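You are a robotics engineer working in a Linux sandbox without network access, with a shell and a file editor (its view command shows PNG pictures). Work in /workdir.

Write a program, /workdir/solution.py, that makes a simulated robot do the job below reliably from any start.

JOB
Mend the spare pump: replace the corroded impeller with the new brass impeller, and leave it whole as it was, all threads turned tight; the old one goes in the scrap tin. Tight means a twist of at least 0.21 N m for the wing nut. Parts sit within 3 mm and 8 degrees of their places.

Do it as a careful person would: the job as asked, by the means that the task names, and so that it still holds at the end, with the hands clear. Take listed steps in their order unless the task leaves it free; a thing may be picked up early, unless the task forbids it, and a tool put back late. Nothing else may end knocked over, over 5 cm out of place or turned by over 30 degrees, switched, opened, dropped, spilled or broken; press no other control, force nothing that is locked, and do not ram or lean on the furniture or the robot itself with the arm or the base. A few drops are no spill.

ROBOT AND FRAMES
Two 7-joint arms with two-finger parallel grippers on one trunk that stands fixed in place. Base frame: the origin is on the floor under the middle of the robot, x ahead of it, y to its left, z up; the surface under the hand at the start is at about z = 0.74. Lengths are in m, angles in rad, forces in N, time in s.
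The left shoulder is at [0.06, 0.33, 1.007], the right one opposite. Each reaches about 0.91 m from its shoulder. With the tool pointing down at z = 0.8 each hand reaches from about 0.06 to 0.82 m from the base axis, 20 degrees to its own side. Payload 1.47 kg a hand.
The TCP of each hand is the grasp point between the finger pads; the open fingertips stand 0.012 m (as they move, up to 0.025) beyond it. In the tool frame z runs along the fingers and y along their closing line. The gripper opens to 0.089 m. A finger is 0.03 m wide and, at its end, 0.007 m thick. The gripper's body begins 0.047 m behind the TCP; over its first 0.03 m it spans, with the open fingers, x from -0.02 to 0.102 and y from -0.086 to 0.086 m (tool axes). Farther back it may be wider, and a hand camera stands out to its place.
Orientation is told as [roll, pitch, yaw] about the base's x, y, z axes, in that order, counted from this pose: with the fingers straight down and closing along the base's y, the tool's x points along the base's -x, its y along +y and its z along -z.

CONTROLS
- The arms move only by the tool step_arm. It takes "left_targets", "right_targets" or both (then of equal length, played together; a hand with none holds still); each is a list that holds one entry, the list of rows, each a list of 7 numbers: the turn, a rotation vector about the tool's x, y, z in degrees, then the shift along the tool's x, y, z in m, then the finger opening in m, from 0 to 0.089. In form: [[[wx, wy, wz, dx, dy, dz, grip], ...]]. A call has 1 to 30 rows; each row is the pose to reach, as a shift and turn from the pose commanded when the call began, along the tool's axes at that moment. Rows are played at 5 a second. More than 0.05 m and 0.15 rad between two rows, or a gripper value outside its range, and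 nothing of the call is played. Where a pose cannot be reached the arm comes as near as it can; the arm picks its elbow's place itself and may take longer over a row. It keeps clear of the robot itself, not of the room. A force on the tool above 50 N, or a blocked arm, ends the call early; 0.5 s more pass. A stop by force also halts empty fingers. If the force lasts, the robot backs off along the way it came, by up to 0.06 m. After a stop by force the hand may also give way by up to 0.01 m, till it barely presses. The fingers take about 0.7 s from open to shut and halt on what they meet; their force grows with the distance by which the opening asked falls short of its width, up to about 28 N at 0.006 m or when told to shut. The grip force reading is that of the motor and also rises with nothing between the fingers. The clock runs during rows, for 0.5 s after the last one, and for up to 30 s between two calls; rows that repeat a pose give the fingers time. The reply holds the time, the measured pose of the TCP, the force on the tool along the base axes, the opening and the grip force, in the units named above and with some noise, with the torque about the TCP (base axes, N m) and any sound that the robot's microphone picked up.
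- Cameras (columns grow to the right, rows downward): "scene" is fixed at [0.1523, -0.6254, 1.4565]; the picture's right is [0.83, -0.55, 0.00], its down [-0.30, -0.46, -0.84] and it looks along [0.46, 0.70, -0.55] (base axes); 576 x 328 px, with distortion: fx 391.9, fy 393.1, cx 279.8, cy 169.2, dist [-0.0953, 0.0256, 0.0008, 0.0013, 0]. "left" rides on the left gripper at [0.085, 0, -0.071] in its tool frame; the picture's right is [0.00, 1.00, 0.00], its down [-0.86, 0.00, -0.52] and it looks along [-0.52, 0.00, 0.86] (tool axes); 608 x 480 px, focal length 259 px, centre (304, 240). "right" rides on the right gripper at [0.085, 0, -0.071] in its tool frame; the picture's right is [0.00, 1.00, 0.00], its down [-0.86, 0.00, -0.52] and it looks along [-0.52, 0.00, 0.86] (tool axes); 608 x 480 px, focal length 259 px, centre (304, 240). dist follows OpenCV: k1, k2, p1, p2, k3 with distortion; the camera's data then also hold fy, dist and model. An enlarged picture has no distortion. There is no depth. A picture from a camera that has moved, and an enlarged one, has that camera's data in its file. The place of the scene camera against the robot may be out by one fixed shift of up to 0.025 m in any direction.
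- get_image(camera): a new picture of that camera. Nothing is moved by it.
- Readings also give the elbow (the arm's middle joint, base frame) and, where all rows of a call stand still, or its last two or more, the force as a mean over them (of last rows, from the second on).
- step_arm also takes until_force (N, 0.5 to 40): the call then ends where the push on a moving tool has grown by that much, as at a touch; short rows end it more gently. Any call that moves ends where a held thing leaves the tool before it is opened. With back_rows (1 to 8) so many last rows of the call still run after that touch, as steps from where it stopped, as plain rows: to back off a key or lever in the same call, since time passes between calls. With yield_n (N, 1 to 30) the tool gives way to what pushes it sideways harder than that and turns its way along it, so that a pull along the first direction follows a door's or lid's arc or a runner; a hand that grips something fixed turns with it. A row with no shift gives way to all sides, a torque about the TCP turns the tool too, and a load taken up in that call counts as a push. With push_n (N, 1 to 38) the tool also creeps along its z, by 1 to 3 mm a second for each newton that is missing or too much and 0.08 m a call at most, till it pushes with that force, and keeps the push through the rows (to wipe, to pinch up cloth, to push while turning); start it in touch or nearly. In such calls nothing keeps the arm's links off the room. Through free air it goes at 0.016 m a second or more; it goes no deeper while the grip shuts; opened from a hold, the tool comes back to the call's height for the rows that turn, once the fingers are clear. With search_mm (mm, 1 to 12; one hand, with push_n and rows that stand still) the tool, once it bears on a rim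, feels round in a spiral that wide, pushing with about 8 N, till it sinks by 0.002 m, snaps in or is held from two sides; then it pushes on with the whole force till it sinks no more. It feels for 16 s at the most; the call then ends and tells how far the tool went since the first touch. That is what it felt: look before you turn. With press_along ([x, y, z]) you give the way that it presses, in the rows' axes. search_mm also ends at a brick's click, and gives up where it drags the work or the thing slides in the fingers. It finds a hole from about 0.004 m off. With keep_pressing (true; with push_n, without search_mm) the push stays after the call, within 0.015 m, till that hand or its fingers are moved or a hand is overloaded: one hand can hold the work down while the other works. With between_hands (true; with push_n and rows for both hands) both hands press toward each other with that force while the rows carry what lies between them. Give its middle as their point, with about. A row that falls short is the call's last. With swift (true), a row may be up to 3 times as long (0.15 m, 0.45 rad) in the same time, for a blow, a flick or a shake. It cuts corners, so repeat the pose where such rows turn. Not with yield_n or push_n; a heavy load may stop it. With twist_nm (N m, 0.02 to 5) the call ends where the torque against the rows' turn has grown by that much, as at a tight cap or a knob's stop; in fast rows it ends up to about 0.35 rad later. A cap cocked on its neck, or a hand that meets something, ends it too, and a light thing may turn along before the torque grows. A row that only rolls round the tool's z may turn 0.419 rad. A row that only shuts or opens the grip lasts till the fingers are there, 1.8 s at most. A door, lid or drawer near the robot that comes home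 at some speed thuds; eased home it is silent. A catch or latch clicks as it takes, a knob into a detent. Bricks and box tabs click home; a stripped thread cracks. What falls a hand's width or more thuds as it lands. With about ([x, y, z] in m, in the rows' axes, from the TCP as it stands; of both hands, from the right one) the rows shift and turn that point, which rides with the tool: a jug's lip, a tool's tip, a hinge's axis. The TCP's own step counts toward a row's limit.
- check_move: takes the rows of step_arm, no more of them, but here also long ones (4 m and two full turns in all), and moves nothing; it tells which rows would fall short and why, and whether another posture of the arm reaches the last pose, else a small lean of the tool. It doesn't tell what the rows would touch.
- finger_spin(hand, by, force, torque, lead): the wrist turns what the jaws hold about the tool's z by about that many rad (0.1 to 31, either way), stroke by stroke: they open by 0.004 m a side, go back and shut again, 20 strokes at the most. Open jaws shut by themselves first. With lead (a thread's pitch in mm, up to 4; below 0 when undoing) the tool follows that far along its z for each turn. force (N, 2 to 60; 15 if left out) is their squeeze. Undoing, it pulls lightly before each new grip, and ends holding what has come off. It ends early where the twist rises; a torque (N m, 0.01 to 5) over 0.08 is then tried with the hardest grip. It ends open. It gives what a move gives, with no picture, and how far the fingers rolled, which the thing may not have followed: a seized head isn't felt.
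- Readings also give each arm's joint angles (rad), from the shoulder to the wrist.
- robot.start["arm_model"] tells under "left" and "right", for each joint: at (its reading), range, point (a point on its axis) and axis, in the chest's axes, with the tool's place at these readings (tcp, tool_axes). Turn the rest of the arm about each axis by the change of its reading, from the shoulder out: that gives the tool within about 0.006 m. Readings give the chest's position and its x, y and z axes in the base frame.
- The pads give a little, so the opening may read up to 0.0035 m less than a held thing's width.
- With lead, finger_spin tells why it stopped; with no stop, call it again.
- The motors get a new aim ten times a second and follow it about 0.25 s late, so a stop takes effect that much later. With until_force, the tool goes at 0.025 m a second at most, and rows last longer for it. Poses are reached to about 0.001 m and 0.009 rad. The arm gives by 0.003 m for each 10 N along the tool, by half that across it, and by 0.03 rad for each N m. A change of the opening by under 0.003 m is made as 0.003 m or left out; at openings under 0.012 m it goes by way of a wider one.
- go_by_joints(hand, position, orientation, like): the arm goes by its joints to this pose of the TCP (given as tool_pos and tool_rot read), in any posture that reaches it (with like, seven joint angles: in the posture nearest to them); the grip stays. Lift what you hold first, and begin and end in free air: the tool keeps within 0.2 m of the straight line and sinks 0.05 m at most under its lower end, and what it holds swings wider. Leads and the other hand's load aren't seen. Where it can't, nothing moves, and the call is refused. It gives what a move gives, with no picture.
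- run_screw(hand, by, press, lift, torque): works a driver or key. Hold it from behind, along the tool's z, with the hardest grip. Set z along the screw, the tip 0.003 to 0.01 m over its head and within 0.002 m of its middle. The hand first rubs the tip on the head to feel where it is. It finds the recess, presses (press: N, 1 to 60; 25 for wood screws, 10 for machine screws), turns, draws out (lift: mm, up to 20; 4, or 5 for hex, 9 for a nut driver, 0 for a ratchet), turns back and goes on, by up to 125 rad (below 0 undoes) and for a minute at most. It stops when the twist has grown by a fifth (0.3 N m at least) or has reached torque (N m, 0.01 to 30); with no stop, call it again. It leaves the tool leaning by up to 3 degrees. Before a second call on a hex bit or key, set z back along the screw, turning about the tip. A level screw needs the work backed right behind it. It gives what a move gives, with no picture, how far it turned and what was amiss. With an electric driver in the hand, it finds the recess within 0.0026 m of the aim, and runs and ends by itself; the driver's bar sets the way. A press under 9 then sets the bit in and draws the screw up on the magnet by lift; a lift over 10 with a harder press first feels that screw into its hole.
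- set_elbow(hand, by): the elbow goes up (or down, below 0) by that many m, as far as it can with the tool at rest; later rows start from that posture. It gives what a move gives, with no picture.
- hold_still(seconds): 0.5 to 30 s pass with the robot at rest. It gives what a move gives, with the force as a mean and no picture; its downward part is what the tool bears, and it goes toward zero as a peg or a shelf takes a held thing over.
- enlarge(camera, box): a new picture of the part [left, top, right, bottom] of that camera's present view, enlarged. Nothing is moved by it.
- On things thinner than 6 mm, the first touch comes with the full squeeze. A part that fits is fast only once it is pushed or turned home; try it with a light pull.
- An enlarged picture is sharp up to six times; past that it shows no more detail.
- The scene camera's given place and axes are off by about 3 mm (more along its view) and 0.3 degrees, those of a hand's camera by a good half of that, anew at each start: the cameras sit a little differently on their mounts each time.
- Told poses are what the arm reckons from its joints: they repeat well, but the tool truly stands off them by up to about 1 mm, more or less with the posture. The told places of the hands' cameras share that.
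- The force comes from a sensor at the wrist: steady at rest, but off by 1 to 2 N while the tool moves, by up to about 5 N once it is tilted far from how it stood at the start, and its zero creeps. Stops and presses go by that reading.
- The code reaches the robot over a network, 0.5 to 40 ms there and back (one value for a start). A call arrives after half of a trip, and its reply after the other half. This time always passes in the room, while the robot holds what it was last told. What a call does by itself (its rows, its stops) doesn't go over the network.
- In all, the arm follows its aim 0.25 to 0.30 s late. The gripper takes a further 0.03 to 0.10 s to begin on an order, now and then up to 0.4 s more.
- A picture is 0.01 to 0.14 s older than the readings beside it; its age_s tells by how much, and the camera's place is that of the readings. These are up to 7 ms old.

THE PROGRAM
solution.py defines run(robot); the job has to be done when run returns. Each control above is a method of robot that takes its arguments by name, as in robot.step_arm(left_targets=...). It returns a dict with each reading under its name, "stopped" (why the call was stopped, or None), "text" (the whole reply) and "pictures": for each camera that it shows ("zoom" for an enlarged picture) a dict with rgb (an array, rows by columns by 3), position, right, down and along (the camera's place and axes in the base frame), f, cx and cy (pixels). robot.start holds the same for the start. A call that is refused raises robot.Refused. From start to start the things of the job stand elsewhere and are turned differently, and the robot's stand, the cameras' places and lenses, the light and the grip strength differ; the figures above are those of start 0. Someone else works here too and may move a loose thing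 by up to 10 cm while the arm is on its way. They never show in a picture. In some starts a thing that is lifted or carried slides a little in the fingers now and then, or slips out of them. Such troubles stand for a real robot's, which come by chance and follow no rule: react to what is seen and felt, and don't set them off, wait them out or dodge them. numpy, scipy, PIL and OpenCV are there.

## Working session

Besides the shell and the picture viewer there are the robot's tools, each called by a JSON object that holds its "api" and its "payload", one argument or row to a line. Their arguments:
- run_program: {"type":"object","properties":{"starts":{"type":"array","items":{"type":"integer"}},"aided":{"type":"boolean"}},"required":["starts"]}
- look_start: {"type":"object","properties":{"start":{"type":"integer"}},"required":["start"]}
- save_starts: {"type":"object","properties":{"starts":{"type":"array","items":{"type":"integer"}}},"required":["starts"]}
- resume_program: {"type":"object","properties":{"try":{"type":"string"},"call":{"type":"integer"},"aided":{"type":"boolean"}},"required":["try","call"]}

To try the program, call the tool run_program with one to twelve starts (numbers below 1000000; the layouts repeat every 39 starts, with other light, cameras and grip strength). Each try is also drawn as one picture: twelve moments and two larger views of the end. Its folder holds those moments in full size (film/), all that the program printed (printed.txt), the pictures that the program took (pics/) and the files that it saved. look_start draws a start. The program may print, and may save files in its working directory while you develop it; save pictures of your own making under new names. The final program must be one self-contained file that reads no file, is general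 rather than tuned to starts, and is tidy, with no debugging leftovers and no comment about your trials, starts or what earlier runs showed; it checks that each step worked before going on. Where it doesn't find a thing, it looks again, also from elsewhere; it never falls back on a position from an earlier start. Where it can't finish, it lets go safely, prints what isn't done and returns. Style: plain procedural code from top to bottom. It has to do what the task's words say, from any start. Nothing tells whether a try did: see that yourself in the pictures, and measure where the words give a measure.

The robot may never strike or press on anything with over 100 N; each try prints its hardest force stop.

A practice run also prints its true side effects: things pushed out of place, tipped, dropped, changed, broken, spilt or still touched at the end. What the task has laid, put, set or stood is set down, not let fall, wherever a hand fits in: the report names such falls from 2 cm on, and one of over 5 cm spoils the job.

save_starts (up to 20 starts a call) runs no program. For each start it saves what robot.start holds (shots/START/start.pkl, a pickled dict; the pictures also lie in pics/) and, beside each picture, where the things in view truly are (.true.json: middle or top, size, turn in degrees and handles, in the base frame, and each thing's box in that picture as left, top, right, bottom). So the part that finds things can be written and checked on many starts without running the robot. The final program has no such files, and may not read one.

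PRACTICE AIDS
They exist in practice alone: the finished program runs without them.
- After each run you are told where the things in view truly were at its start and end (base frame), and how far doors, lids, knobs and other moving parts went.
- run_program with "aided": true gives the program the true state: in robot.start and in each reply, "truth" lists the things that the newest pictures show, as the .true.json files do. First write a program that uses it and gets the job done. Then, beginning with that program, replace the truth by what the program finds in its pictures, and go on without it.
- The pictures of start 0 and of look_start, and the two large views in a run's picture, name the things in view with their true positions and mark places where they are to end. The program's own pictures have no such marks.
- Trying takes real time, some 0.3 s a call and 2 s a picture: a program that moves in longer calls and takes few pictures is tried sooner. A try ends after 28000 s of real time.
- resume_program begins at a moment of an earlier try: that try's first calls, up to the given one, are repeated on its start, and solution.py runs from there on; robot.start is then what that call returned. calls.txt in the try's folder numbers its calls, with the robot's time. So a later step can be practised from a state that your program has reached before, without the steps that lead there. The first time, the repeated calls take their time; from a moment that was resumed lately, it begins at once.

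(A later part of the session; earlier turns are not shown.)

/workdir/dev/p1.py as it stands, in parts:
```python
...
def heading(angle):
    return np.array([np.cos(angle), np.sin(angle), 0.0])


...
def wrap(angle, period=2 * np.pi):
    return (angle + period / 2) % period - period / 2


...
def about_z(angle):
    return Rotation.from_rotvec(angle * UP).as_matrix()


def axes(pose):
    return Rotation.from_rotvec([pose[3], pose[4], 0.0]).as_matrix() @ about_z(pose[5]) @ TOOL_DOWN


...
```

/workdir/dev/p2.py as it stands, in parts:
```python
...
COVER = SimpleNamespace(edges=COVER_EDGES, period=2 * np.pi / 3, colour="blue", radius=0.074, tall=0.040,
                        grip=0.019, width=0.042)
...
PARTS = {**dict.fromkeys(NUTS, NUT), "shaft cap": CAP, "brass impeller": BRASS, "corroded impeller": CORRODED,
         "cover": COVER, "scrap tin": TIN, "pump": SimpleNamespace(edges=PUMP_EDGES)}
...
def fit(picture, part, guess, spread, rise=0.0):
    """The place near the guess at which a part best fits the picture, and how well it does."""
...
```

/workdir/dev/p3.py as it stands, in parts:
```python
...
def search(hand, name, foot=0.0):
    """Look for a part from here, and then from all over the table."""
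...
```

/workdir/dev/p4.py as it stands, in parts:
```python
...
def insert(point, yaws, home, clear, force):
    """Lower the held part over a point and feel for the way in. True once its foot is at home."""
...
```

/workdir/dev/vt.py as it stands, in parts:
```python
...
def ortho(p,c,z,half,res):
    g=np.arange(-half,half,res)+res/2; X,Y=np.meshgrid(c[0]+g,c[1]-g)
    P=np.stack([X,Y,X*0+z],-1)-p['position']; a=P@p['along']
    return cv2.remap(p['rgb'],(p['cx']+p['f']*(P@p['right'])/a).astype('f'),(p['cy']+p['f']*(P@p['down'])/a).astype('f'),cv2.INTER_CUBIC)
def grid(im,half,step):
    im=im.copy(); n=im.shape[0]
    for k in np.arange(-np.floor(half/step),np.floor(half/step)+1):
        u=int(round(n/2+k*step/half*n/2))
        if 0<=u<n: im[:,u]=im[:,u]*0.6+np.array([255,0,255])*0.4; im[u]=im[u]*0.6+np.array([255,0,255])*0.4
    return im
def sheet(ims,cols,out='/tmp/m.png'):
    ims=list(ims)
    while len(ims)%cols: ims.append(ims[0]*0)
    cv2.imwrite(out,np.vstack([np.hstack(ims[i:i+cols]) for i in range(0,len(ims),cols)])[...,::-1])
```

View /workdir/runs/019_start37/film.png

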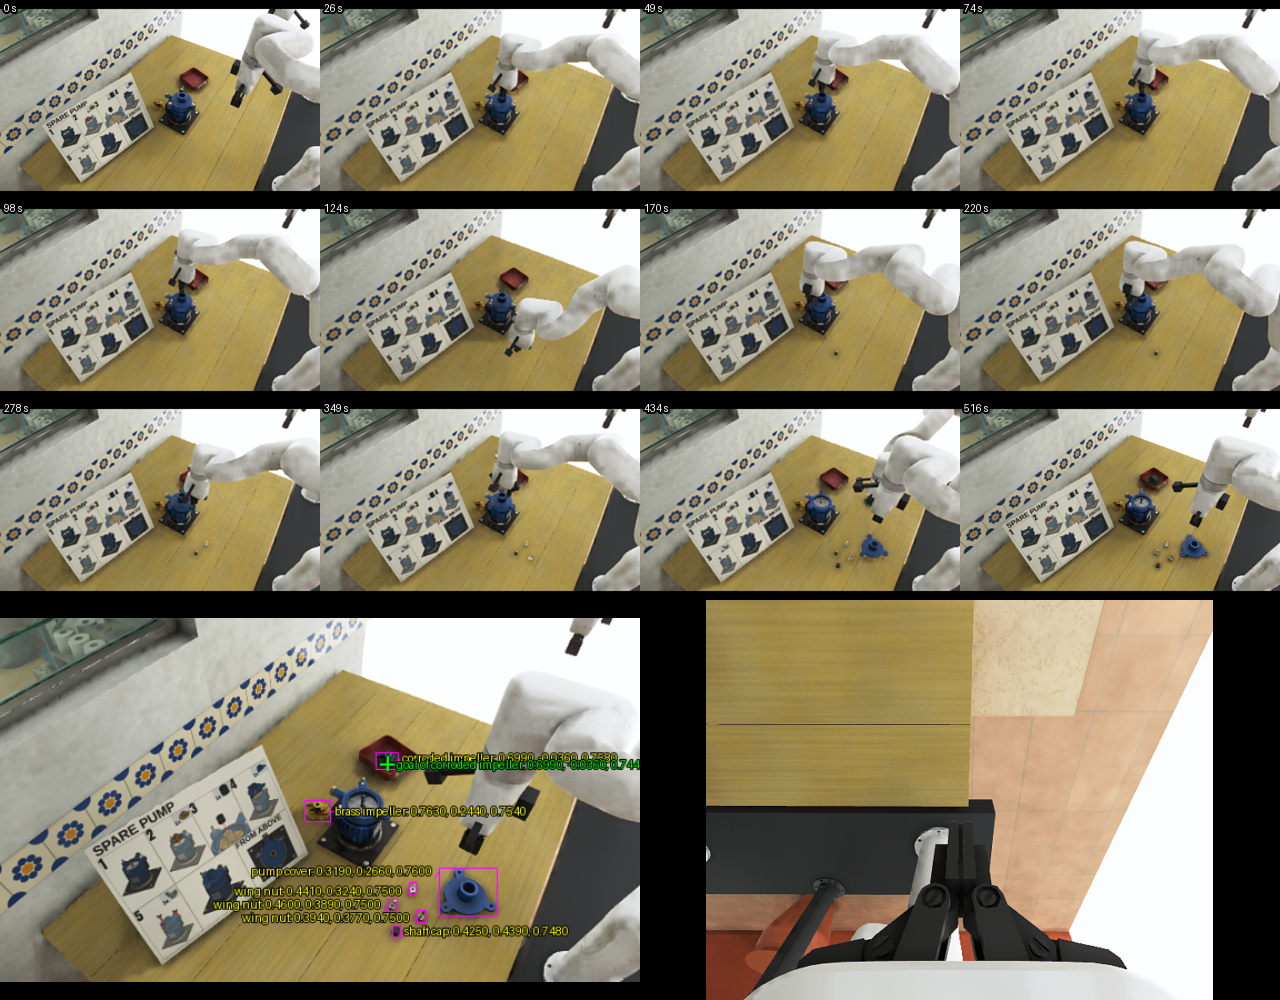

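```bash
cd /workdir && ls runs/019_start37/pics | tail -30 | tr '\n' ' '; ls runs/019_start37/film; cat dev/mont.py dev/vt.py; cat shots/37/pics/000_scene.true.json | head -c 2500
```

```text
242_zoom.json 242_zoom.png 248_zoom.json 248_zoom.png 252_left.json 252_left.png 254_zoom.json 254_zoom.png 257_zoom.json 257_zoom.png 262_zoom.json 262_zoom.png 264_zoom.json 264_zoom.png 269_zoom.json 269_zoom.png 271_zoom.json 271_zoom.png 277_zoom.json 277_zoom.png 279_zoom.json 279_zoom.png 284_zoom.json 284_zoom.png 286_zoom.json 286_zoom.png 291_zoom.json 291_zoom.png 293_zoom.json 293_zoom.png 00_0s.png
01_26s.png
02_49s.png
03_74s.png
04_98s.png
05_124s.png
06_170s.png
07_220s.png
08_278s.png
09_349s.png
10_434s.png
11_516s.png
import sys,cv2,numpy as np
# mont.py out cols files...
out=sys.argv[1]; cols=int(sys.argv[2]); fs=sys.argv[3:]
W=min(608,1824//cols); H=W*480//608
ims=[]
for f in fs:
    i=cv2.imread(f); s=min(W/i.shape[1],H/i.shape[0]); i=cv2.resize(i,None,fx=s,fy=s,interpolation=cv2.INTER_AREA if s<1 else cv2.INTER_CUBIC)
    c=np.zeros((H,W,3),np.uint8); c[:min(H,i.shape[0]),:min(W,i.shape[1])]=i[:H,:W]
    cv2.putText(c,'/'.join(f.split('/')[-2:])[-34:],(4,14),0,0.45,(0,0,255),1)
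    ims.append(c)
while len(ims)%cols: ims.append(np.zeros((H,W,3),np.uint8))
cv2.imwrite(out,np.vstack([np.hstack(ims[i:i+cols]) for i in range(0,len(ims),cols)]))
import pickle,sys,numpy as np,cv2,glob
def ortho(p,c,z,half,res):
    g=np.arange(-half,half,res)+res/2; X,Y=np.meshgrid(c[0]+g,c[1]-g)
    P=np.stack([X,Y,X*0+z],-1)-p['position']; a=P@p['along']
    return cv2.remap(p['rgb'],(p['cx']+p['f']*(P@p['right'])/a).astype('f'),(p['cy']+p['f']*(P@p['down'])/a).astype('f'),cv2.INTER_CUBIC)
def grid(im,half,step):
    im=im.copy(); n=im.shape[0]
    for k in np.arange(-np.floor(half/step),np.floor(half/step)+1):
        u=int(round(n/2+k*step/half*n/2))
        if 0<=u<n: im[:,u]=im[:,u]*0.6+np.array([255,0,255])*0.4; im[u]=im[u]*0.6+np.array([255,0,255])*0.4
    return im
def sheet(ims,cols,out='/tmp/m.png'):
    ims=list(ims)
    while len(ims)%cols: ims.append(ims[0]*0)
    cv2.imwrite(out,np.vstack([np.hstack(ims[i:i+cols]) for i in range(0,len(ims),cols)])[...,::-1])
{"time_s": 0.0, "things": [{"name": "brass impeller", "centre": [0.763, 0.244, 0.754], "size": [0.068, 0.068, 0.028], "yaw": -165.0, "tilt": 0, "foot_top_z": [0.74, 0.768], "box": [274, 164, 297, 183]}, {"name": "pump cover", "centre": [0.618, 0.25, 0.886], "size": [0.132, 0.124, 0.04], "yaw": -90.0, "tilt": 0, "foot_top_z": [0.866, 0.906], "box": [301, 145, 352, 181]}, {"name": "shaft cap", "centre": [0.63, 0.25, 0.888], "size": [0.018, 0.018, 0.016], "yaw": -90.0, "tilt": 0, "foot_top_z": [0.88, 0.896]}, {"name": "wing nut", "centre": [0.568, 0.25, 0.884], "size": [0.031, 0.015, 0.019], "yaw": -90.0, "tilt": 0, "foot_top_z": [0.874, 0.893], "box": [345, 166, 352, 176]}, {"name": "wing nut", "centre": [0.661, 0.196, 0.884], "size": [0.031, 0.015, 0.019], "yaw": -90.0, "tilt": 0, "foot_top_z": [0.874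, 0.893], "box": [324, 139, 331, 149]}, {"name": "wing nut", "centre": [0.661, 0.304, 0.884], "size": [0.031, 0.015, 0.019], "yaw": -90.0, "tilt": 0, "foot_top_z": [0.874, 0.893], "box": [303, 163, 310, 174]}, {"name": "scrap tin", "top": [0.699, -0.036, 0.744], "size": [0.124, 0.124], "yaw": -106.0}]}
```

```bash
cd /workdir && python3 dev/mont.py /tmp/m.png 3 runs/019_start37/pics/004_left.png runs/019_start37/pics/252_left.png runs/019_start37/pics/254_zoom.png runs/019_start37/pics/257_zoom.png runs/019_start37/film/11_516s.png runs/019_start23/film/11*.png 2>&1 | tail -1; ls runs/019_start37/pics | head -8 | tr '\n' ' '
```

```text
AttributeError: 'NoneType' object has no attribute 'shape'
000_left.json 000_left.png 000_right.json 000_right.png 000_scene.json 000_scene.png 005_left.json 005_left.png 
```

```bash
cd /workdir && python3 dev/mont.py /tmp/m.png 3 runs/019_start37/pics/005_left.png runs/019_start37/pics/252_left.png runs/019_start37/pics/254_zoom.png runs/019_start37/pics/257_zoom.png runs/019_start37/film/11_516s.png runs/019_start23/film/11*.png 2>&1 | tail -1
```

```text
(no output)
```

View /tmp/m.png

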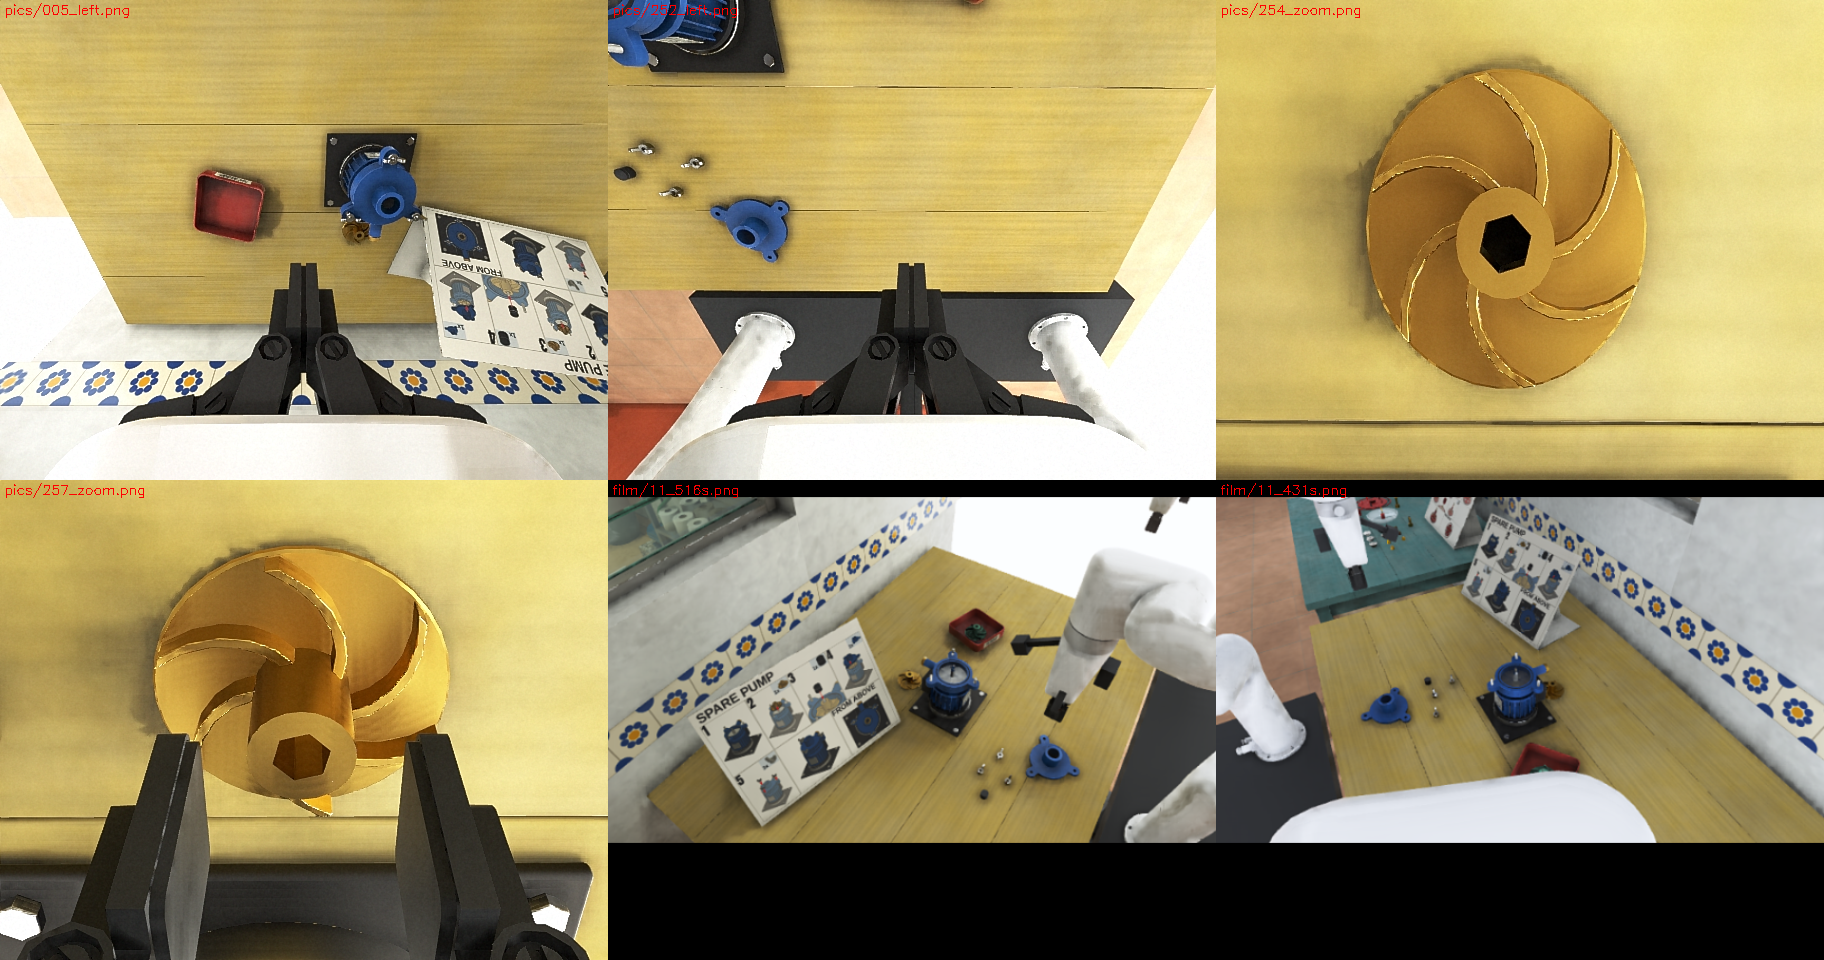

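```bash
cd /workdir && cat > /tmp/o.py <<'E'
import sys,json,glob,cv2,numpy as np
sys.path.insert(0,'dev')
from vt import *
def load(f):
    j=json.load(open(f.replace('.png','.json'))); p={k:np.array(j[k]) if isinstance(j[k],list) else j[k] for k in j}
    p['rgb']=cv2.imread(f)[...,::-1].copy(); return p
p=load('runs/019_start37/pics/005_left.png'); print({k:v for k,v in p.items() if k!='rgb'})
E
python3 /tmp/o.py; ls runs/019_start37/pics/*left.png runs/019_start23/pics/*left.png runs/019_start7/pics/*left.png| tr '\n' ' '; python3 -c "
import pickle
L=pickle.load(open('/workdir/runs/014_start5/log.pkl','rb')); print(type(L),len(L)); 
for e in L[:40]: print(e[0] if isinstance(e,(list,tuple)) else list(e)[:6], end=' | ')"
```

```text
{'position': array([0.4745, 0.1198, 1.2553]), 'right': array([0.005 , 1.    , 0.0022]), 'down': array([ 0.8551, -0.0054,  0.5185]), 'along': array([ 5.185e-01, -8.000e-04, -8.551e-01]), 'f': 258.8, 'cx': 304.0, 'cy': 240.0, 'age_s': 0.034}
runs/019_start23/pics/000_left.png runs/019_start23/pics/005_left.png runs/019_start23/pics/009_left.png runs/019_start23/pics/013_left.png runs/019_start23/pics/015_left.png runs/019_start23/pics/030_left.png runs/019_start23/pics/085_left.png runs/019_start23/pics/134_left.png runs/019_start23/pics/181_left.png runs/019_start23/pics/197_left.png runs/019_start23/pics/213_left.png runs/019_start23/pics/234_left.png runs/019_start37/pics/000_left.png runs/019_start37/pics/005_left.png runs/019_start37/pics/022_left.png runs/019_start37/pics/078_left.png runs/019_start37/pics/129_left.png runs/019_start37/pics/176_left.png runs/019_start37/pics/193_left.png runs/019_start37/pics/209_left.png runs/019_start37/pics/252_left.png runs/019_start7/pics/000_left.png runs/019_start7/pics/005_left.png runs/019_start7/pics/022_left.png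 runs/019_start7/pics/077_left.png runs/019_start7/pics/126_left.png runs/019_start7/pics/174_left.png runs/019_start7/pics/191_left.png runs/019_start7/pics/208_left.png runs/019_start7/pics/229_left.png <class 'list'> 25
['tag', 'hand', 'pic', 'pose', 'truth'] | ['tag', 'hand', 'pic', 'pose', 'truth'] | ['tag', 'hand', 'pic', 'pose', 'truth'] | ['tag', 'hand', 'pic', 'pose', 'truth'] | ['tag', 'hand', 'pic', 'pose', 'truth'] | ['tag', 'hand', 'pic', 'pose', 'truth'] | ['tag', 'hand', 'pic', 'pose', 'truth'] | ['tag', 'hand', 'pic', 'pose', 'truth'] | ['tag', 'hand', 'pic', 'pose', 'truth'] | ['tag', 'hand', 'pic', 'pose', 'truth'] | ['tag', 'hand', 'pic', 'pose', 'truth'] | ['tag', 'hand', 'pic', 'pose', 'truth'] | ['tag', 'hand', 'pic', 'pose', 'truth'] | ['tag', 'hand', 'pic', 'pose', 'truth'] | ['tag', 'hand', 'pic', 'pose', 'truth'] | ['tag', 'hand', 'pic', 'pose', 'truth'] | ['tag', 'hand', 'pic', 'pose', 'truth'] | ['tag', 'hand', 'pic', 'pose', 'truth'] | ['tag', 'hand', 'pic', 'pose', 'truth'] | ['tag', 'hand', 'pic', 'pose', 'truth'] | ['tag', 'hand', 'pic', 'pose', 'truth'] | ['tag', 'hand', 'pic', 'pose', 'truth'] | ['tag', 'hand', 'pic', 'pose', 'truth'] | ['tag', 'hand', 'pic', 'pose', 'truth'] | ['tag', 'hand', 'pic', 'pose', 'truth'] | 
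```

```bash
cd /workdir && cat >> dev/vt.py <<'E'
def load(f):
    import json
    j=json.load(open(f.replace('.png','.json'))); p={k:np.array(j[k]) if isinstance(j[k],list) else j[k] for k in j}
    p['rgb']=cv2.imread(f)[...,::-1].copy(); return p
E
cat > /tmp/o.py <<'E'
import sys,glob
sys.path.insert(0,'dev')
from vt import *
ims=[]
for f,c,z in [('runs/019_start23/pics/009_left.png',(.63,.15),.856),('runs/019_start23/pics/013_left.png',(.63,.15),.856),('runs/019_start23/pics/015_left.png',(.63,.15),.856),
   ('runs/019_start37/pics/005_left.png',(.63,.25),.856),('runs/019_start7/pics/005_left.png',(.63,.10),.856),('runs/019_start7/pics/229_left.png',(.63,.10),.856)]:
    p=load(f); print(p['position']); ims.append(grid(ortho(p,c,z,.12,.0004),.12,.02))
sheet(ims,3)
E
python3 /tmp/o.py
```

```text
[0.4752 0.1199 1.2551]
[0.465  0.2302 1.1348]
[0.7792 0.2398 1.1354]
[0.4745 0.1198 1.2553]
[0.4748 0.1202 1.2554]
[ 0.5369 -0.0182  1.1354]
```

View /tmp/m.png

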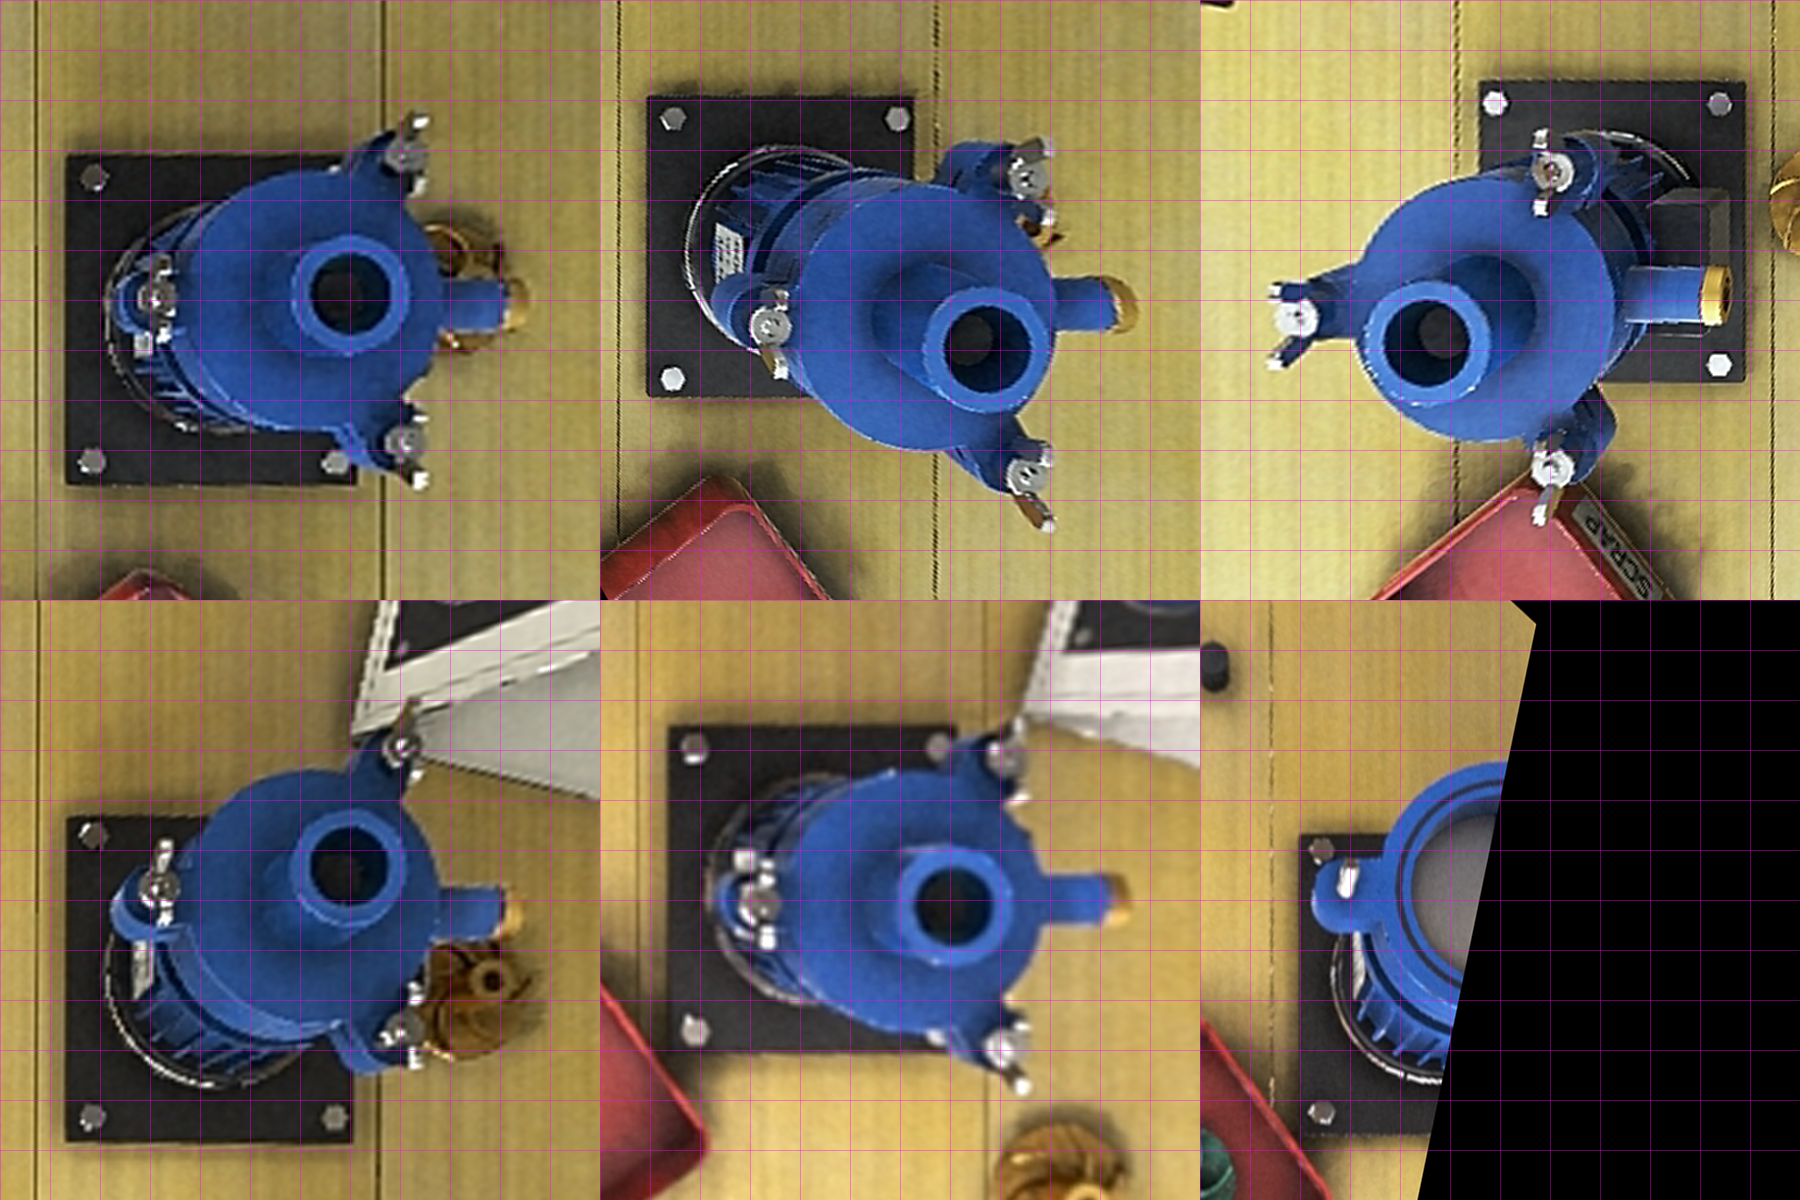

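```bash
cd /workdir && ls runs/019_start37; sed -n 214,218p runs/019_start37/calls.txt | cut -c1-600; grep -h -o '"name": "spare pump leaflet"[^}]*' shots/37/pics/*.true.json shots/23/pics/*.true.json | head; cat dev/e8.py | head -60
```

```text
calls.txt
film
film.png
pics
printed.txt
solution.py
trace.txt
214 463.8 s step_arm
215 463.9 s enlarge
216 466.3 s step_arm
217 467.2 s step_arm
218 468.6 s step_arm
def short(r):
    r['stopped']=r['stopped'] and r['stopped'][:160]; r['text']='\n'.join(l for l in r['text'].split('\n') if not l.startswith('stopped'))
def lower(robot,h,dist,f,step=0.002,tag='lower',**kw):
    p0,Rc=cmd(h)
    r=shift(robot,h,[0,0,dist],n=min(30,int(np.ceil(dist/step))),until_force=f,**kw)
    if r['stopped']: S['cmd'+h]=(p0+Rc[:,2]*((pose(h)[0]-p0)@Rc[:,2]),Rc); r['stopped']='touch'
    short(r); brief(h,tag)
def fine(robot,h,tip,yaw,**kw):
    for k in range(3):
        tipmove(robot,h,tip,yaw,hold=2,**kw)
        e=np.linalg.norm(pose(h)[0]-cmd(h)[0]); a=Rot.from_matrix(pose(h)[1].T@cmd(h)[1]).magnitude()
        print('   fine %.2f mm %.4f'%(e*1000,a))
        if e<0.0004 and a<0.006: break
        resync(h)
def run(robot):
    note(robot.start); h='left'; S['grip'+h]=0.06
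    C=np.array([0.63,0.10,0.0]); Z=np.array([0,0,1.])
    Q=np.array([0.4714,0.1599,0])
    tipmove(robot,h,Q+0.94*Z,90); fine(robot,h,Q+0.79*Z,90); tipmove(robot,h,Q+0.759*Z,90,step=0.01)
    shift(robot,h,[0,0,0],grip=0.0); brief(h,'shut')
    tipmove(robot,h,Q+0.94*Z,90); tipmove(robot,h,C+0.94*Z,90)
    fine(robot,h,C+[0.0005,0.001,0]+0.909*Z,90); brief(h,'over')
    lower(robot,h,0.028,10,yield_n=1.5); 
    fine(robot,h,C+[0.003,0.0,0]+0.909*Z,90); brief(h,'over')
    lower(robot,h,0.028,4)
    short(shift(robot,h,[0,0,0],n=2,push_n=10,search_mm=5)); brief(h,'search'); tr(robot,h,'cover')
    shift(robot,h,[0,0,0],grip=0.06); tipmove(robot,h,C+0.95*Z,90)
    for Q,N,off in ((np.array([0.48,0.2998,0]),C+[-0.062,0,0],[0.002,0.001,0]),(np.array([0.53,0.2993,0]),C+[0.031,0.0537,0],[0,0.0008,0])):
        tipmove(robot,h,Q+0.94*Z,180,grip=0.02); fine(robot,h,Q+0.77*Z,180); tipmove(robot,h,Q+0.7525*Z,180,step=0.01,hold=1)
        shift(robot,h,[0,0,0],grip=0.0); brief(h,'shut')
        tipmove(robot,h,Q+0.93*Z,180); tipmove(robot,h,N+0.93*Z,270)
        fine(robot,h,N+off+0.903*Z,270); brief(h,'over')
        if off[0]:
            lower(robot,h,0.014,3,step=0.001)
            short(shift(robot,h,[0,0,0],n=2,push_n=6,search_mm=4)); brief(h,'search')
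        else:
            lower(robot,h,0.014,4,step=0.001,yield_n=1)
        tr(robot,h,'nut')
        fast=False
        for k in range(18):
            short(roll(robot,h,180,0.0015,0.0,twist_nm=0.12)); brief(h,'turned %d'%k)
            if S['r']['stopped']: break
            if not fast:
                shift(robot,h,[0,0,-0.003],hold=1); brief(h,'pull'); fast=S['r'][h+'_force'][2]<-2
                shift(robot,h,[0,0,0.003])
            if not fast:
                roll(robot,h,-180,-0.0015,0.0); brief(h,'back')
                if k>2: return
                continue
            rows=[[0,0,0,0,0,-0.001,0.0],[0,0,0,0,0,-0.001,0.04]]+[[0,0,-22.5*j,0,0,-0.001,0.04] for j in range(1,9)]+[[0,0,-180,0,0,-0.001,0.0]]
            rows_call(robot,h,rows)
        for k in range(25):
            roll(robot,h,3,0,0.0,n=1,hold=2); brief(h,'tight')
            if abs(S['r'][h+'_moment'][2])>(0.33 if off[0] else 0.8): break
        tr(robot,h,'nut')
        resync(h); shift(robot,h,[0,0,0],grip=0.02); shift(robot,h,[0,0,-0.04],n=2)
```

```bash
cd /workdir && cat > dev/heldfit.py <<'E'
import re,sys,glob,json,pickle,time
sys.path.insert(0,'dev')
exec(open('dev/p1.py').read()+open('dev/p2.py').read())
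from vt import load
from multiprocessing import Pool
def cases(d):
    txt=open(d+'/trace.txt').read().splitlines()
    end=[l for l in txt if 'END shift' in l][0]; shift=np.array(re.search(r'\[(.*?)\]',end)[1].split(),float); table=float(end.split()[-1])
    files=sorted(glob.glob(d+'/pics/*_zoom.png')); k=-1; out=[]
    for l in txt:
        if re.search(r'#\d+ enlarge',l): k+=1; hand='left' if "'left'" in l else 'right'
        m=re.search(r'HELD (.*?) \[(.*?)\] rise (\S+) turn (\S+) TRUE \[(.*?)\] foot (\S+) yaw (\S+) tilt (\S+)',l)
        if m and hand=='left':
            out.append(dict(d=d,f=files[k],name=m[1],pose=np.array(m[2].split(),float),rise=float(m[3]),turn=float(m[4]),c=np.array(m[5].split(','),float),foot=float(m[6]),yaw=float(m[7]),tilt=float(m[8]),shift=shift,table=table))
    return out
def one(c):
    p=load(c['f']); p['position']=p['position']+axes(c['pose'])@c['shift']; part=PARTS[c['name']]
    g=np.r_[c['pose'][:2],c['pose'][2]-c['rise']-0.002,c['pose'][5]+c['turn']]
    t=time.time(); pl,s=fit(p,part,g,0.003,0.005); t=time.time()-t
    cen=c['c'][:2].copy(); yaw=np.radians(c['yaw']+90)
    if part is COVER: cen+=0.0118*heading(yaw)[:2]; yaw+=np.pi
    R=about_z(-c['pose'][5])[:2,:2]
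    e=R@(pl[:2]-cen)*1000; e0=R@(g[:2]-cen)*1000
    return '%s %-8s s%.2f err x%5.1f y%5.1f z%5.1f a%5.1f | blind x%5.1f y%5.1f z%5.1f a%5.1f tilt %d %.1fs'%(c['d'][9:],c['name'][:8],s,*e,(pl[2]-c['table']-c['foot']+.74)*1000,np.degrees(wrap(pl[3]-yaw,part.period or 1e-6)),*e0,(g[2]+.002-c['table']-c['foot']+.74)*1000,np.degrees(wrap(g[3]-yaw,part.period or 1e-6)),c['tilt'],t)
if __name__=='__main__':
    cs=[c for d in sys.argv[2:] for c in cases(d) if sys.argv[1] in c['name']]
    with Pool(8) as P: print('\n'.join(P.map(one,cs)))
E
nproc; python3 dev/heldfit.py brass runs/019_start*;python3 dev/heldfit.py cover runs/019_start*; python3 dev/heldfit.py cap runs/019_start*
```

```text
2
start0 brass im s0.42 err x  0.8 y  0.7 z -0.9 a  0.2 | blind x -1.0 y  0.0 z  0.5 a -0.5 tilt 0 0.9s
start11 brass im s0.44 err x  2.3 y -0.0 z -1.0 a  0.4 | blind x  0.9 y  0.0 z  0.4 a  1.1 tilt 0 1.3s
start13 brass im s0.40 err x  1.3 y  0.2 z  0.1 a -1.1 | blind x  0.7 y -0.2 z  6.0 a -1.4 tilt 0 1.3s
start13 brass im s0.39 err x  3.1 y -0.5 z -1.5 a -0.6 | blind x  1.2 y -0.5 z  5.0 a -1.6 tilt 1 1.1s
start13 brass im s0.39 err x  0.7 y  1.1 z -0.3 a -1.2 | blind x  0.6 y  0.9 z  4.5 a -0.9 tilt 0 0.6s
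start13 brass im s0.39 err x  2.6 y -0.5 z -1.1 a -1.2 | blind x  0.7 y -0.2 z  4.0 a -1.8 tilt 0 1.1s
start13 brass im s0.37 err x  3.5 y  0.5 z -0.9 a  0.6 | blind x  1.5 y  0.6 z  3.6 a -1.3 tilt 1 0.9s
start13 brass im s0.40 err x  1.6 y -0.5 z  1.1 a -0.2 | blind x  1.5 y -0.2 z  3.1 a -1.5 tilt 1 1.2s
start13 brass im s0.34 err x  0.3 y -0.9 z  3.4 a -1.0 | blind x  0.9 y -1.0 z  4.3 a -1.3 tilt 3 1.0s
start13 brass im s0.38 err x  2.5 y -0.6 z -0.7 a  0.5 | blind x  0.8 y -0.3 z  0.2 a  0.8 tilt 0 0.9s
start16 brass im s0.40 err x  1.8 y -0.3 z -0.6 a -0.1 | blind x  0.6 y -0.5 z  0.6 a -0.1 tilt 0 0.9s
start20 brass im s0.44 err x  2.2 y -0.7 z -1.5 a -0.4 | blind x  0.1 y -0.1 z -0.6 a -0.0 tilt 0 1.0s
start3 brass im s0.43 err x  1.3 y  0.7 z -1.1 a  0.4 | blind x -1.7 y  0.3 z  0.9 a -1.1 tilt 0 1.0s
start3 brass im s0.32 err x -0.9 y  0.7 z  4.6 a  1.9 | blind x  1.3 y  0.9 z  8.0 a-14.2 tilt 6 1.0s
start3 brass im s0.30 err x -0.9 y  0.1 z  5.4 a  0.2 | blind x  0.8 y  0.1 z  9.1 a-14.6 tilt 6 0.9s
start3 brass im s0.33 err x -0.4 y  0.3 z  4.6 a  1.7 | blind x  1.1 y  0.6 z  8.3 a-15.0 tilt 5 1.1s
start3 brass im s0.37 err x  1.4 y -0.2 z -0.5 a  3.6 | blind x  0.8 y  0.2 z  6.0 a-14.7 tilt 2 0.7s
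start3 brass im s0.40 err x  1.2 y  1.3 z -1.7 a -0.6 | blind x  0.4 y  1.0 z  5.4 a-15.5 tilt 1 0.6s
start3 brass im s0.35 err x -1.2 y  1.1 z  3.0 a  0.8 | blind x  1.2 y  0.9 z  8.7 a-14.9 tilt 3 0.6s
start3 brass im s0.40 err x  1.4 y  0.0 z -2.3 a  1.1 | blind x -0.7 y  0.6 z  0.3 a  0.1 tilt 0 0.5s
start7 brass im s0.41 err x  1.6 y -0.7 z -1.8 a  0.1 | blind x -0.4 y -0.7 z -0.6 a -1.8 tilt 0 0.5s
start0 cover    s0.38 err x -0.3 y  1.2 z  0.6 a  0.8 | blind x  0.2 y  0.7 z  1.2 a  0.2 tilt 0 1.9s
start0 cover    s0.33 err x -0.2 y -0.5 z  0.1 a  0.5 | blind x -1.4 y -0.3 z  1.0 a  0.0 tilt 0 1.6s
start11 cover    s0.36 err x  0.5 y -0.9 z -0.4 a  0.0 | blind x  0.2 y -0.3 z -0.4 a  0.3 tilt 0 1.3s
start13 cover    s0.37 err x  1.1 y -0.4 z -0.6 a  0.3 | blind x  0.7 y -0.3 z  0.3 a -0.1 tilt 0 1.8s
start13 cover    s0.36 err x  2.0 y  0.0 z -0.3 a -0.1 | blind x  1.2 y  0.2 z  0.6 a  0.1 tilt 0 1.5s
start16 cover    s0.35 err x  0.0 y  1.1 z -1.0 a  0.8 | blind x -0.8 y  0.0 z -0.1 a -2.2 tilt 0 1.7s
start16 cover    s0.34 err x  1.0 y -0.6 z -0.2 a  0.2 | blind x -0.1 y -0.3 z  1.0 a -0.0 tilt 0 1.3s
start20 cover    s0.37 err x -0.7 y  1.7 z -0.3 a  0.1 | blind x -1.4 y  1.2 z -0.8 a -0.3 tilt 0 1.7s
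start20 cover    s0.37 err x -0.1 y -0.5 z -0.1 a -0.4 | blind x -1.0 y -0.7 z  1.1 a -0.8 tilt 0 1.9s
start23 cover    s0.34 err x -0.3 y  1.6 z -0.1 a -0.4 | blind x -0.7 y  1.1 z -0.1 a  0.2 tilt 0 1.7s
start3 cover    s0.36 err x -0.3 y  1.4 z -1.4 a  0.9 | blind x -0.1 y  1.1 z -0.8 a  0.3 tilt 0 0.8s
start3 cover    s0.34 err x -0.8 y  0.9 z -1.2 a  1.1 | blind x -0.6 y  0.7 z -0.3 a  0.3 tilt 0 0.8s
start31 cover    s0.37 err x  0.1 y -1.0 z -0.2 a  0.6 | blind x -0.3 y -0.4 z -1.0 a  0.2 tilt 0 1.2s
start37 cover    s0.36 err x  0.2 y  0.1 z  2.7 a  1.1 | blind x  0.7 y  0.1 z  6.4 a -4.5 tilt 1 1.5s
start6 cover    s0.36 err x  0.1 y  1.0 z  0.4 a -0.2 | blind x  1.0 y  0.7 z  2.7 a -1.7 tilt 0 1.5s
start7 cover    s0.35 err x -0.9 y  0.4 z  0.4 a  0.2 | blind x -1.3 y  0.5 z  0.4 a  0.6 tilt 0 1.4s
start7 cover    s0.36 err x -0.2 y -0.4 z -0.5 a -0.2 | blind x -0.2 y -0.4 z -0.5 a -0.5 tilt 0 0.4s
start0 shaft ca s0.45 err x  4.9 y  0.9 z -2.5 a  0.0 | blind x  0.9 y  0.3 z  0.3 a  0.0 tilt 0 0.2s
start0 shaft ca s0.31 err x -1.3 y  0.5 z  1.8 a -0.0 | blind x -1.3 y  0.5 z  0.6 a -0.0 tilt 1 0.1s
start11 shaft ca s0.42 err x  5.7 y -0.6 z -4.8 a -0.0 | blind x -0.3 y -0.7 z -1.3 a -0.0 tilt 0 0.2s
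start11 shaft ca s0.42 err x  8.1 y  1.1 z -5.6 a -0.0 | blind x  0.5 y  0.7 z  0.0 a -0.0 tilt 0 0.1s
start13 shaft ca s0.43 err x  5.1 y -0.8 z -3.1 a -0.0 | blind x  0.8 y -0.5 z -0.9 a -0.0 tilt 0 0.2s
start13 shaft ca s0.38 err x  3.4 y  0.2 z -1.9 a -0.0 | blind x  1.6 y  0.2 z -0.3 a -0.0 tilt 0 0.2s
start16 shaft ca s0.47 err x  5.3 y  0.6 z -4.7 a -0.0 | blind x -0.2 y -0.1 z -2.3 a -0.0 tilt 0 0.1s
start16 shaft ca s0.43 err x  6.1 y -0.9 z -5.2 a  0.0 | blind x  0.1 y -0.9 z -0.2 a  0.0 tilt 0 0.1s
start20 shaft ca s0.44 err x  5.0 y -0.7 z -4.4 a -0.0 | blind x -1.4 y -0.7 z -0.7 a -0.0 tilt 0 0.1s
start20 shaft ca s0.42 err x  4.3 y -1.0 z -4.1 a  0.0 | blind x -0.2 y -0.4 z -0.2 a  0.0 tilt 0 0.1s
start23 shaft ca s0.38 err x  0.5 y  0.1 z  0.5 a  0.0 | blind x -0.6 y  0.0 z -0.5 a  0.0 tilt 0 0.1s
start3 shaft ca s0.47 err x  4.2 y  0.7 z -5.2 a -0.0 | blind x -0.9 y  0.6 z -0.7 a -0.0 tilt 1 0.1s
start3 shaft ca s0.37 err x  6.0 y -0.2 z -6.2 a -0.0 | blind x  0.7 y  0.2 z  0.2 a -0.0 tilt 0 0.1s
start31 shaft ca s0.46 err x  6.2 y -0.1 z -4.3 a  0.0 | blind x  1.1 y -0.1 z -1.5 a  0.0 tilt 0 0.1s
start37 shaft ca s0.39 err x  3.1 y -0.2 z -1.4 a -0.0 | blind x  0.4 y -0.5 z -0.2 a -0.0 tilt 0 0.1s
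start6 shaft ca s0.46 err x  5.4 y  0.4 z -3.2 a -0.0 | blind x  0.0 y -0.8 z -1.0 a -0.0 tilt 0 0.1s
start7 shaft ca s0.43 err x  5.8 y -0.4 z -5.1 a  0.0 | blind x -1.0 y -0.2 z -0.1 a  0.0 tilt 1 0.1s
start7 shaft ca s0.42 err x  5.3 y -0.5 z -4.1 a  0.0 | blind x -0.1 y -0.2 z  0.0 a  0.0 tilt 0 0.1s
```

```bash
cd /workdir && python3 - <<'E'
import re,glob,numpy as np
for d in sorted(glob.glob('runs/019_start*')):
    L=open(d+'/trace.txt').read().splitlines()
    for i,l in enumerate(L):
        if '> lift' in l and ('impeller' in l or 'cover' in l or 'cap' in l):
            g=L[i-1]; f=[x for x in L[i-5:i] if 'fit [' in x][-1]
            y=float(re.search(r' y (\S+)',g)[1]); w=float(re.search(r' w (\S+)',g)[1]); ty=float(re.search(r'yaw (\S+)',f)[1])+90
            w2=float(re.search(r' w (\S+)',L[i+1])[1])
            print(d[9:],l.split()[3],'rel %.0f'%((ty-np.degrees(y)+30)%60-30),'w',w,w2, end=' | ')
    print()
E
```

```text
start0 cover rel -20 w 0.0411 0.0411 | start0 shaft rel -20 w 0.0177 0.0177 | start0 corroded rel -20 w 0.0224 0.0224 | start0 corroded rel 0 w 0.0196 0.0196 | start0 brass rel 22 w 0.0224 0.0224 | start0 shaft rel 6 w 0.0177 0.0177 | start0 cover rel 3 w 0.042 0.042 | 
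start11 cover rel 25 w 0.0417 0.0417 | start11 shaft rel 25 w 0.018 0.018 | start11 corroded rel -20 w 0.0219 0.0219 | start11 brass rel 14 w 0.0216 0.0216 | start11 brass rel 13 w 0.0216 0.0216 | start11 shaft rel 14 w 0.0172 0.0172 | 
start13 cover rel -26 w 0.042 0.042 | start13 shaft rel -26 w 0.018 0.018 | start13 corroded rel -26 w 0.0225 0.0225 | start13 corroded rel -0 w 0.0195 0.0195 | start13 brass rel 0 w 0.0195 0.0195 | start13 brass rel 0 w 0.0195 0.0195 | start13 shaft rel -14 w 0.0173 0.0173 | start13 cover rel 4 w 0.042 0.042 | 
start16 cover rel -23 w 0.0416 0.0416 | start16 shaft rel -8 w 0.0177 0.0177 | start16 corroded rel -8 w 0.0195 0.0195 | start16 corroded rel 8 w 0.0195 0.0195 | start16 brass rel -2 w 0.0195 0.0195 | start16 shaft rel -30 w 0.0179 0.0179 | start16 cover rel 6 w 0.0416 0.0416 | 

start20 cover rel -15 w 0.0403 0.0403 | start20 shaft rel -15 w 0.0173 0.0173 | start20 corroded rel -15 w 0.0216 0.0216 | start20 corroded rel 16 w 0.022 0.022 | start20 brass rel -17 w 0.022 0.022 | start20 shaft rel 13 w 0.018 0.018 | start20 cover rel 17 w 0.0409 0.0409 | 
start23 cover rel -15 w 0.0404 0.0404 | start23 shaft rel -15 w 0.0173 0.0173 | start23 corroded rel -15 w 0.0216 0.0216 | 
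start3 cover rel -20 w 0.0413 0.0413 | start3 shaft rel -20 w 0.0175 0.0175 | start3 corroded rel -20 w 0.0221 0.0221 | start3 brass rel -14 w 0.0216 0.0216 | start3 brass rel -0 w 0.0196 0.0196 | start3 shaft rel 15 w 0.0173 0.0173 | start3 cover rel -1 w 0.042 0.042 | 
start31 cover rel -23 w 0.0415 0.0415 | start31 shaft rel -8 w 0.0175 0.0175 | start31 corroded rel 7 w 0.0195 0.0195 | start31 corroded rel -7 w 0.0195 0.0195 | start31 corroded rel 18 w 0.022 0.022 | 
start37 cover rel -27 w 0.042 0.0416 | start37 shaft rel -27 w 0.018 0.018 | start37 corroded rel 18 w 0.022 0.022 | start37 corroded rel -1 w 0.0196 0.0196 | 
start6 cover rel -17 w 0.0407 0.0407 | start6 shaft rel -17 w 0.0176 0.0176 | start6 corroded rel 13 w 0.0216 0.0 | 
start7 cover rel -18 w 0.0413 0.0413 | start7 shaft rel -18 w 0.0175 0.0175 | start7 corroded rel 12 w 0.0211 0.0195 | start7 brass rel 1 w 0.0195 0.0195 | start7 brass rel -0 w 0.0195 0.0195 | start7 shaft rel 29 w 0.0175 0.0175 | start7 cover rel 12 w 0.041 0.041 | 
```

```bash
cd /workdir && python3 - <<'E'
import re,glob,numpy as np,collections
D=collections.defaultdict(list)
for d in sorted(glob.glob('runs/019_start*')):
    L=open(d+'/trace.txt').read().splitlines(); ctx=''
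    for i,l in enumerate(L):
        m=re.search(r'> (find|grasp|survey|search)\s*(left|right)?\s*(\D*)',l)
        if m: ctx=m[1]+' '+' '.join(m[3].replace('[','').replace('first','').replace('second','').replace('third','').split())
        m=re.search(r'fit \[(.*?)\] score (\S+)( TRUE \[(.*?)\] foot (\S+))?',l)
        if m:
            p=np.array(m[1].split(),float)
            if m[3]:
                t=np.array(m[4].split(','),float); ok=np.hypot(*(p[:2]-t[:2]))<(0.016 if 'cover' in ctx or 'survey' in ctx else 0.004) and abs(p[2]-float(m[5]))<0.01
            else: ok=None
            D[ctx+(' pump' if p[2]>0.8 else ''),ok].append(float(m[2]))
for k in sorted(D,key=str): v=np.array(D[k]); print(k,len(v),'%.2f %.2f %.2f'%(v.min(),np.median(v),v.max()))
E
```

```text
('find brass impeller', np.True_) 25 0.37 0.44 0.49
('find corroded impeller pump', np.True_) 11 0.47 0.52 0.55
('find corroded impeller', np.False_) 2 0.12 0.12 0.12
('find corroded impeller', np.True_) 24 0.49 0.52 0.55
('find cover pump', np.True_) 11 0.48 0.49 0.51
('find cover', np.True_) 6 0.49 0.49 0.50
('find scrap tin', np.False_) 3 0.27 0.43 0.49
('find scrap tin', np.True_) 7 0.40 0.42 0.46
('find shaft cap pump', np.True_) 11 0.47 0.50 0.54
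('find shaft cap', np.True_) 7 0.53 0.59 0.62
('find wing nut pump', np.True_) 41 0.43 0.47 0.50
('find wing nut', np.True_) 15 0.38 0.41 0.45
('grasp brass impeller', np.True_) 17 0.36 0.41 0.44
('grasp corroded impeller pump', np.True_) 11 0.28 0.31 0.34
('grasp corroded impeller', np.True_) 7 0.36 0.39 0.42
('grasp cover pump', np.True_) 11 0.33 0.37 0.40
('grasp cover', np.True_) 6 0.38 0.42 0.44
('grasp shaft cap pump', np.True_) 11 0.45 0.50 0.53
('grasp shaft cap', np.True_) 7 0.48 0.51 0.53
('grasp wing nut pump', np.False_) 1 0.35 0.35 0.35
('grasp wing nut pump', np.True_) 40 0.28 0.36 0.43
('grasp wing nut', np.True_) 15 0.40 0.44 0.47
('search brass impeller pump', np.False_) 2 0.42 0.42 0.42
('search brass impeller', np.False_) 1 0.08 0.08 0.08
('search brass impeller', np.True_) 1 0.46 0.46 0.46
('search corroded impeller', np.False_) 16 0.09 0.11 0.15
('survey  pump', np.True_) 34 0.32 0.43 0.47
('survey ', None) 11 0.36 0.46 0.52
('survey ', np.True_) 13 0.10 0.44 0.51
```

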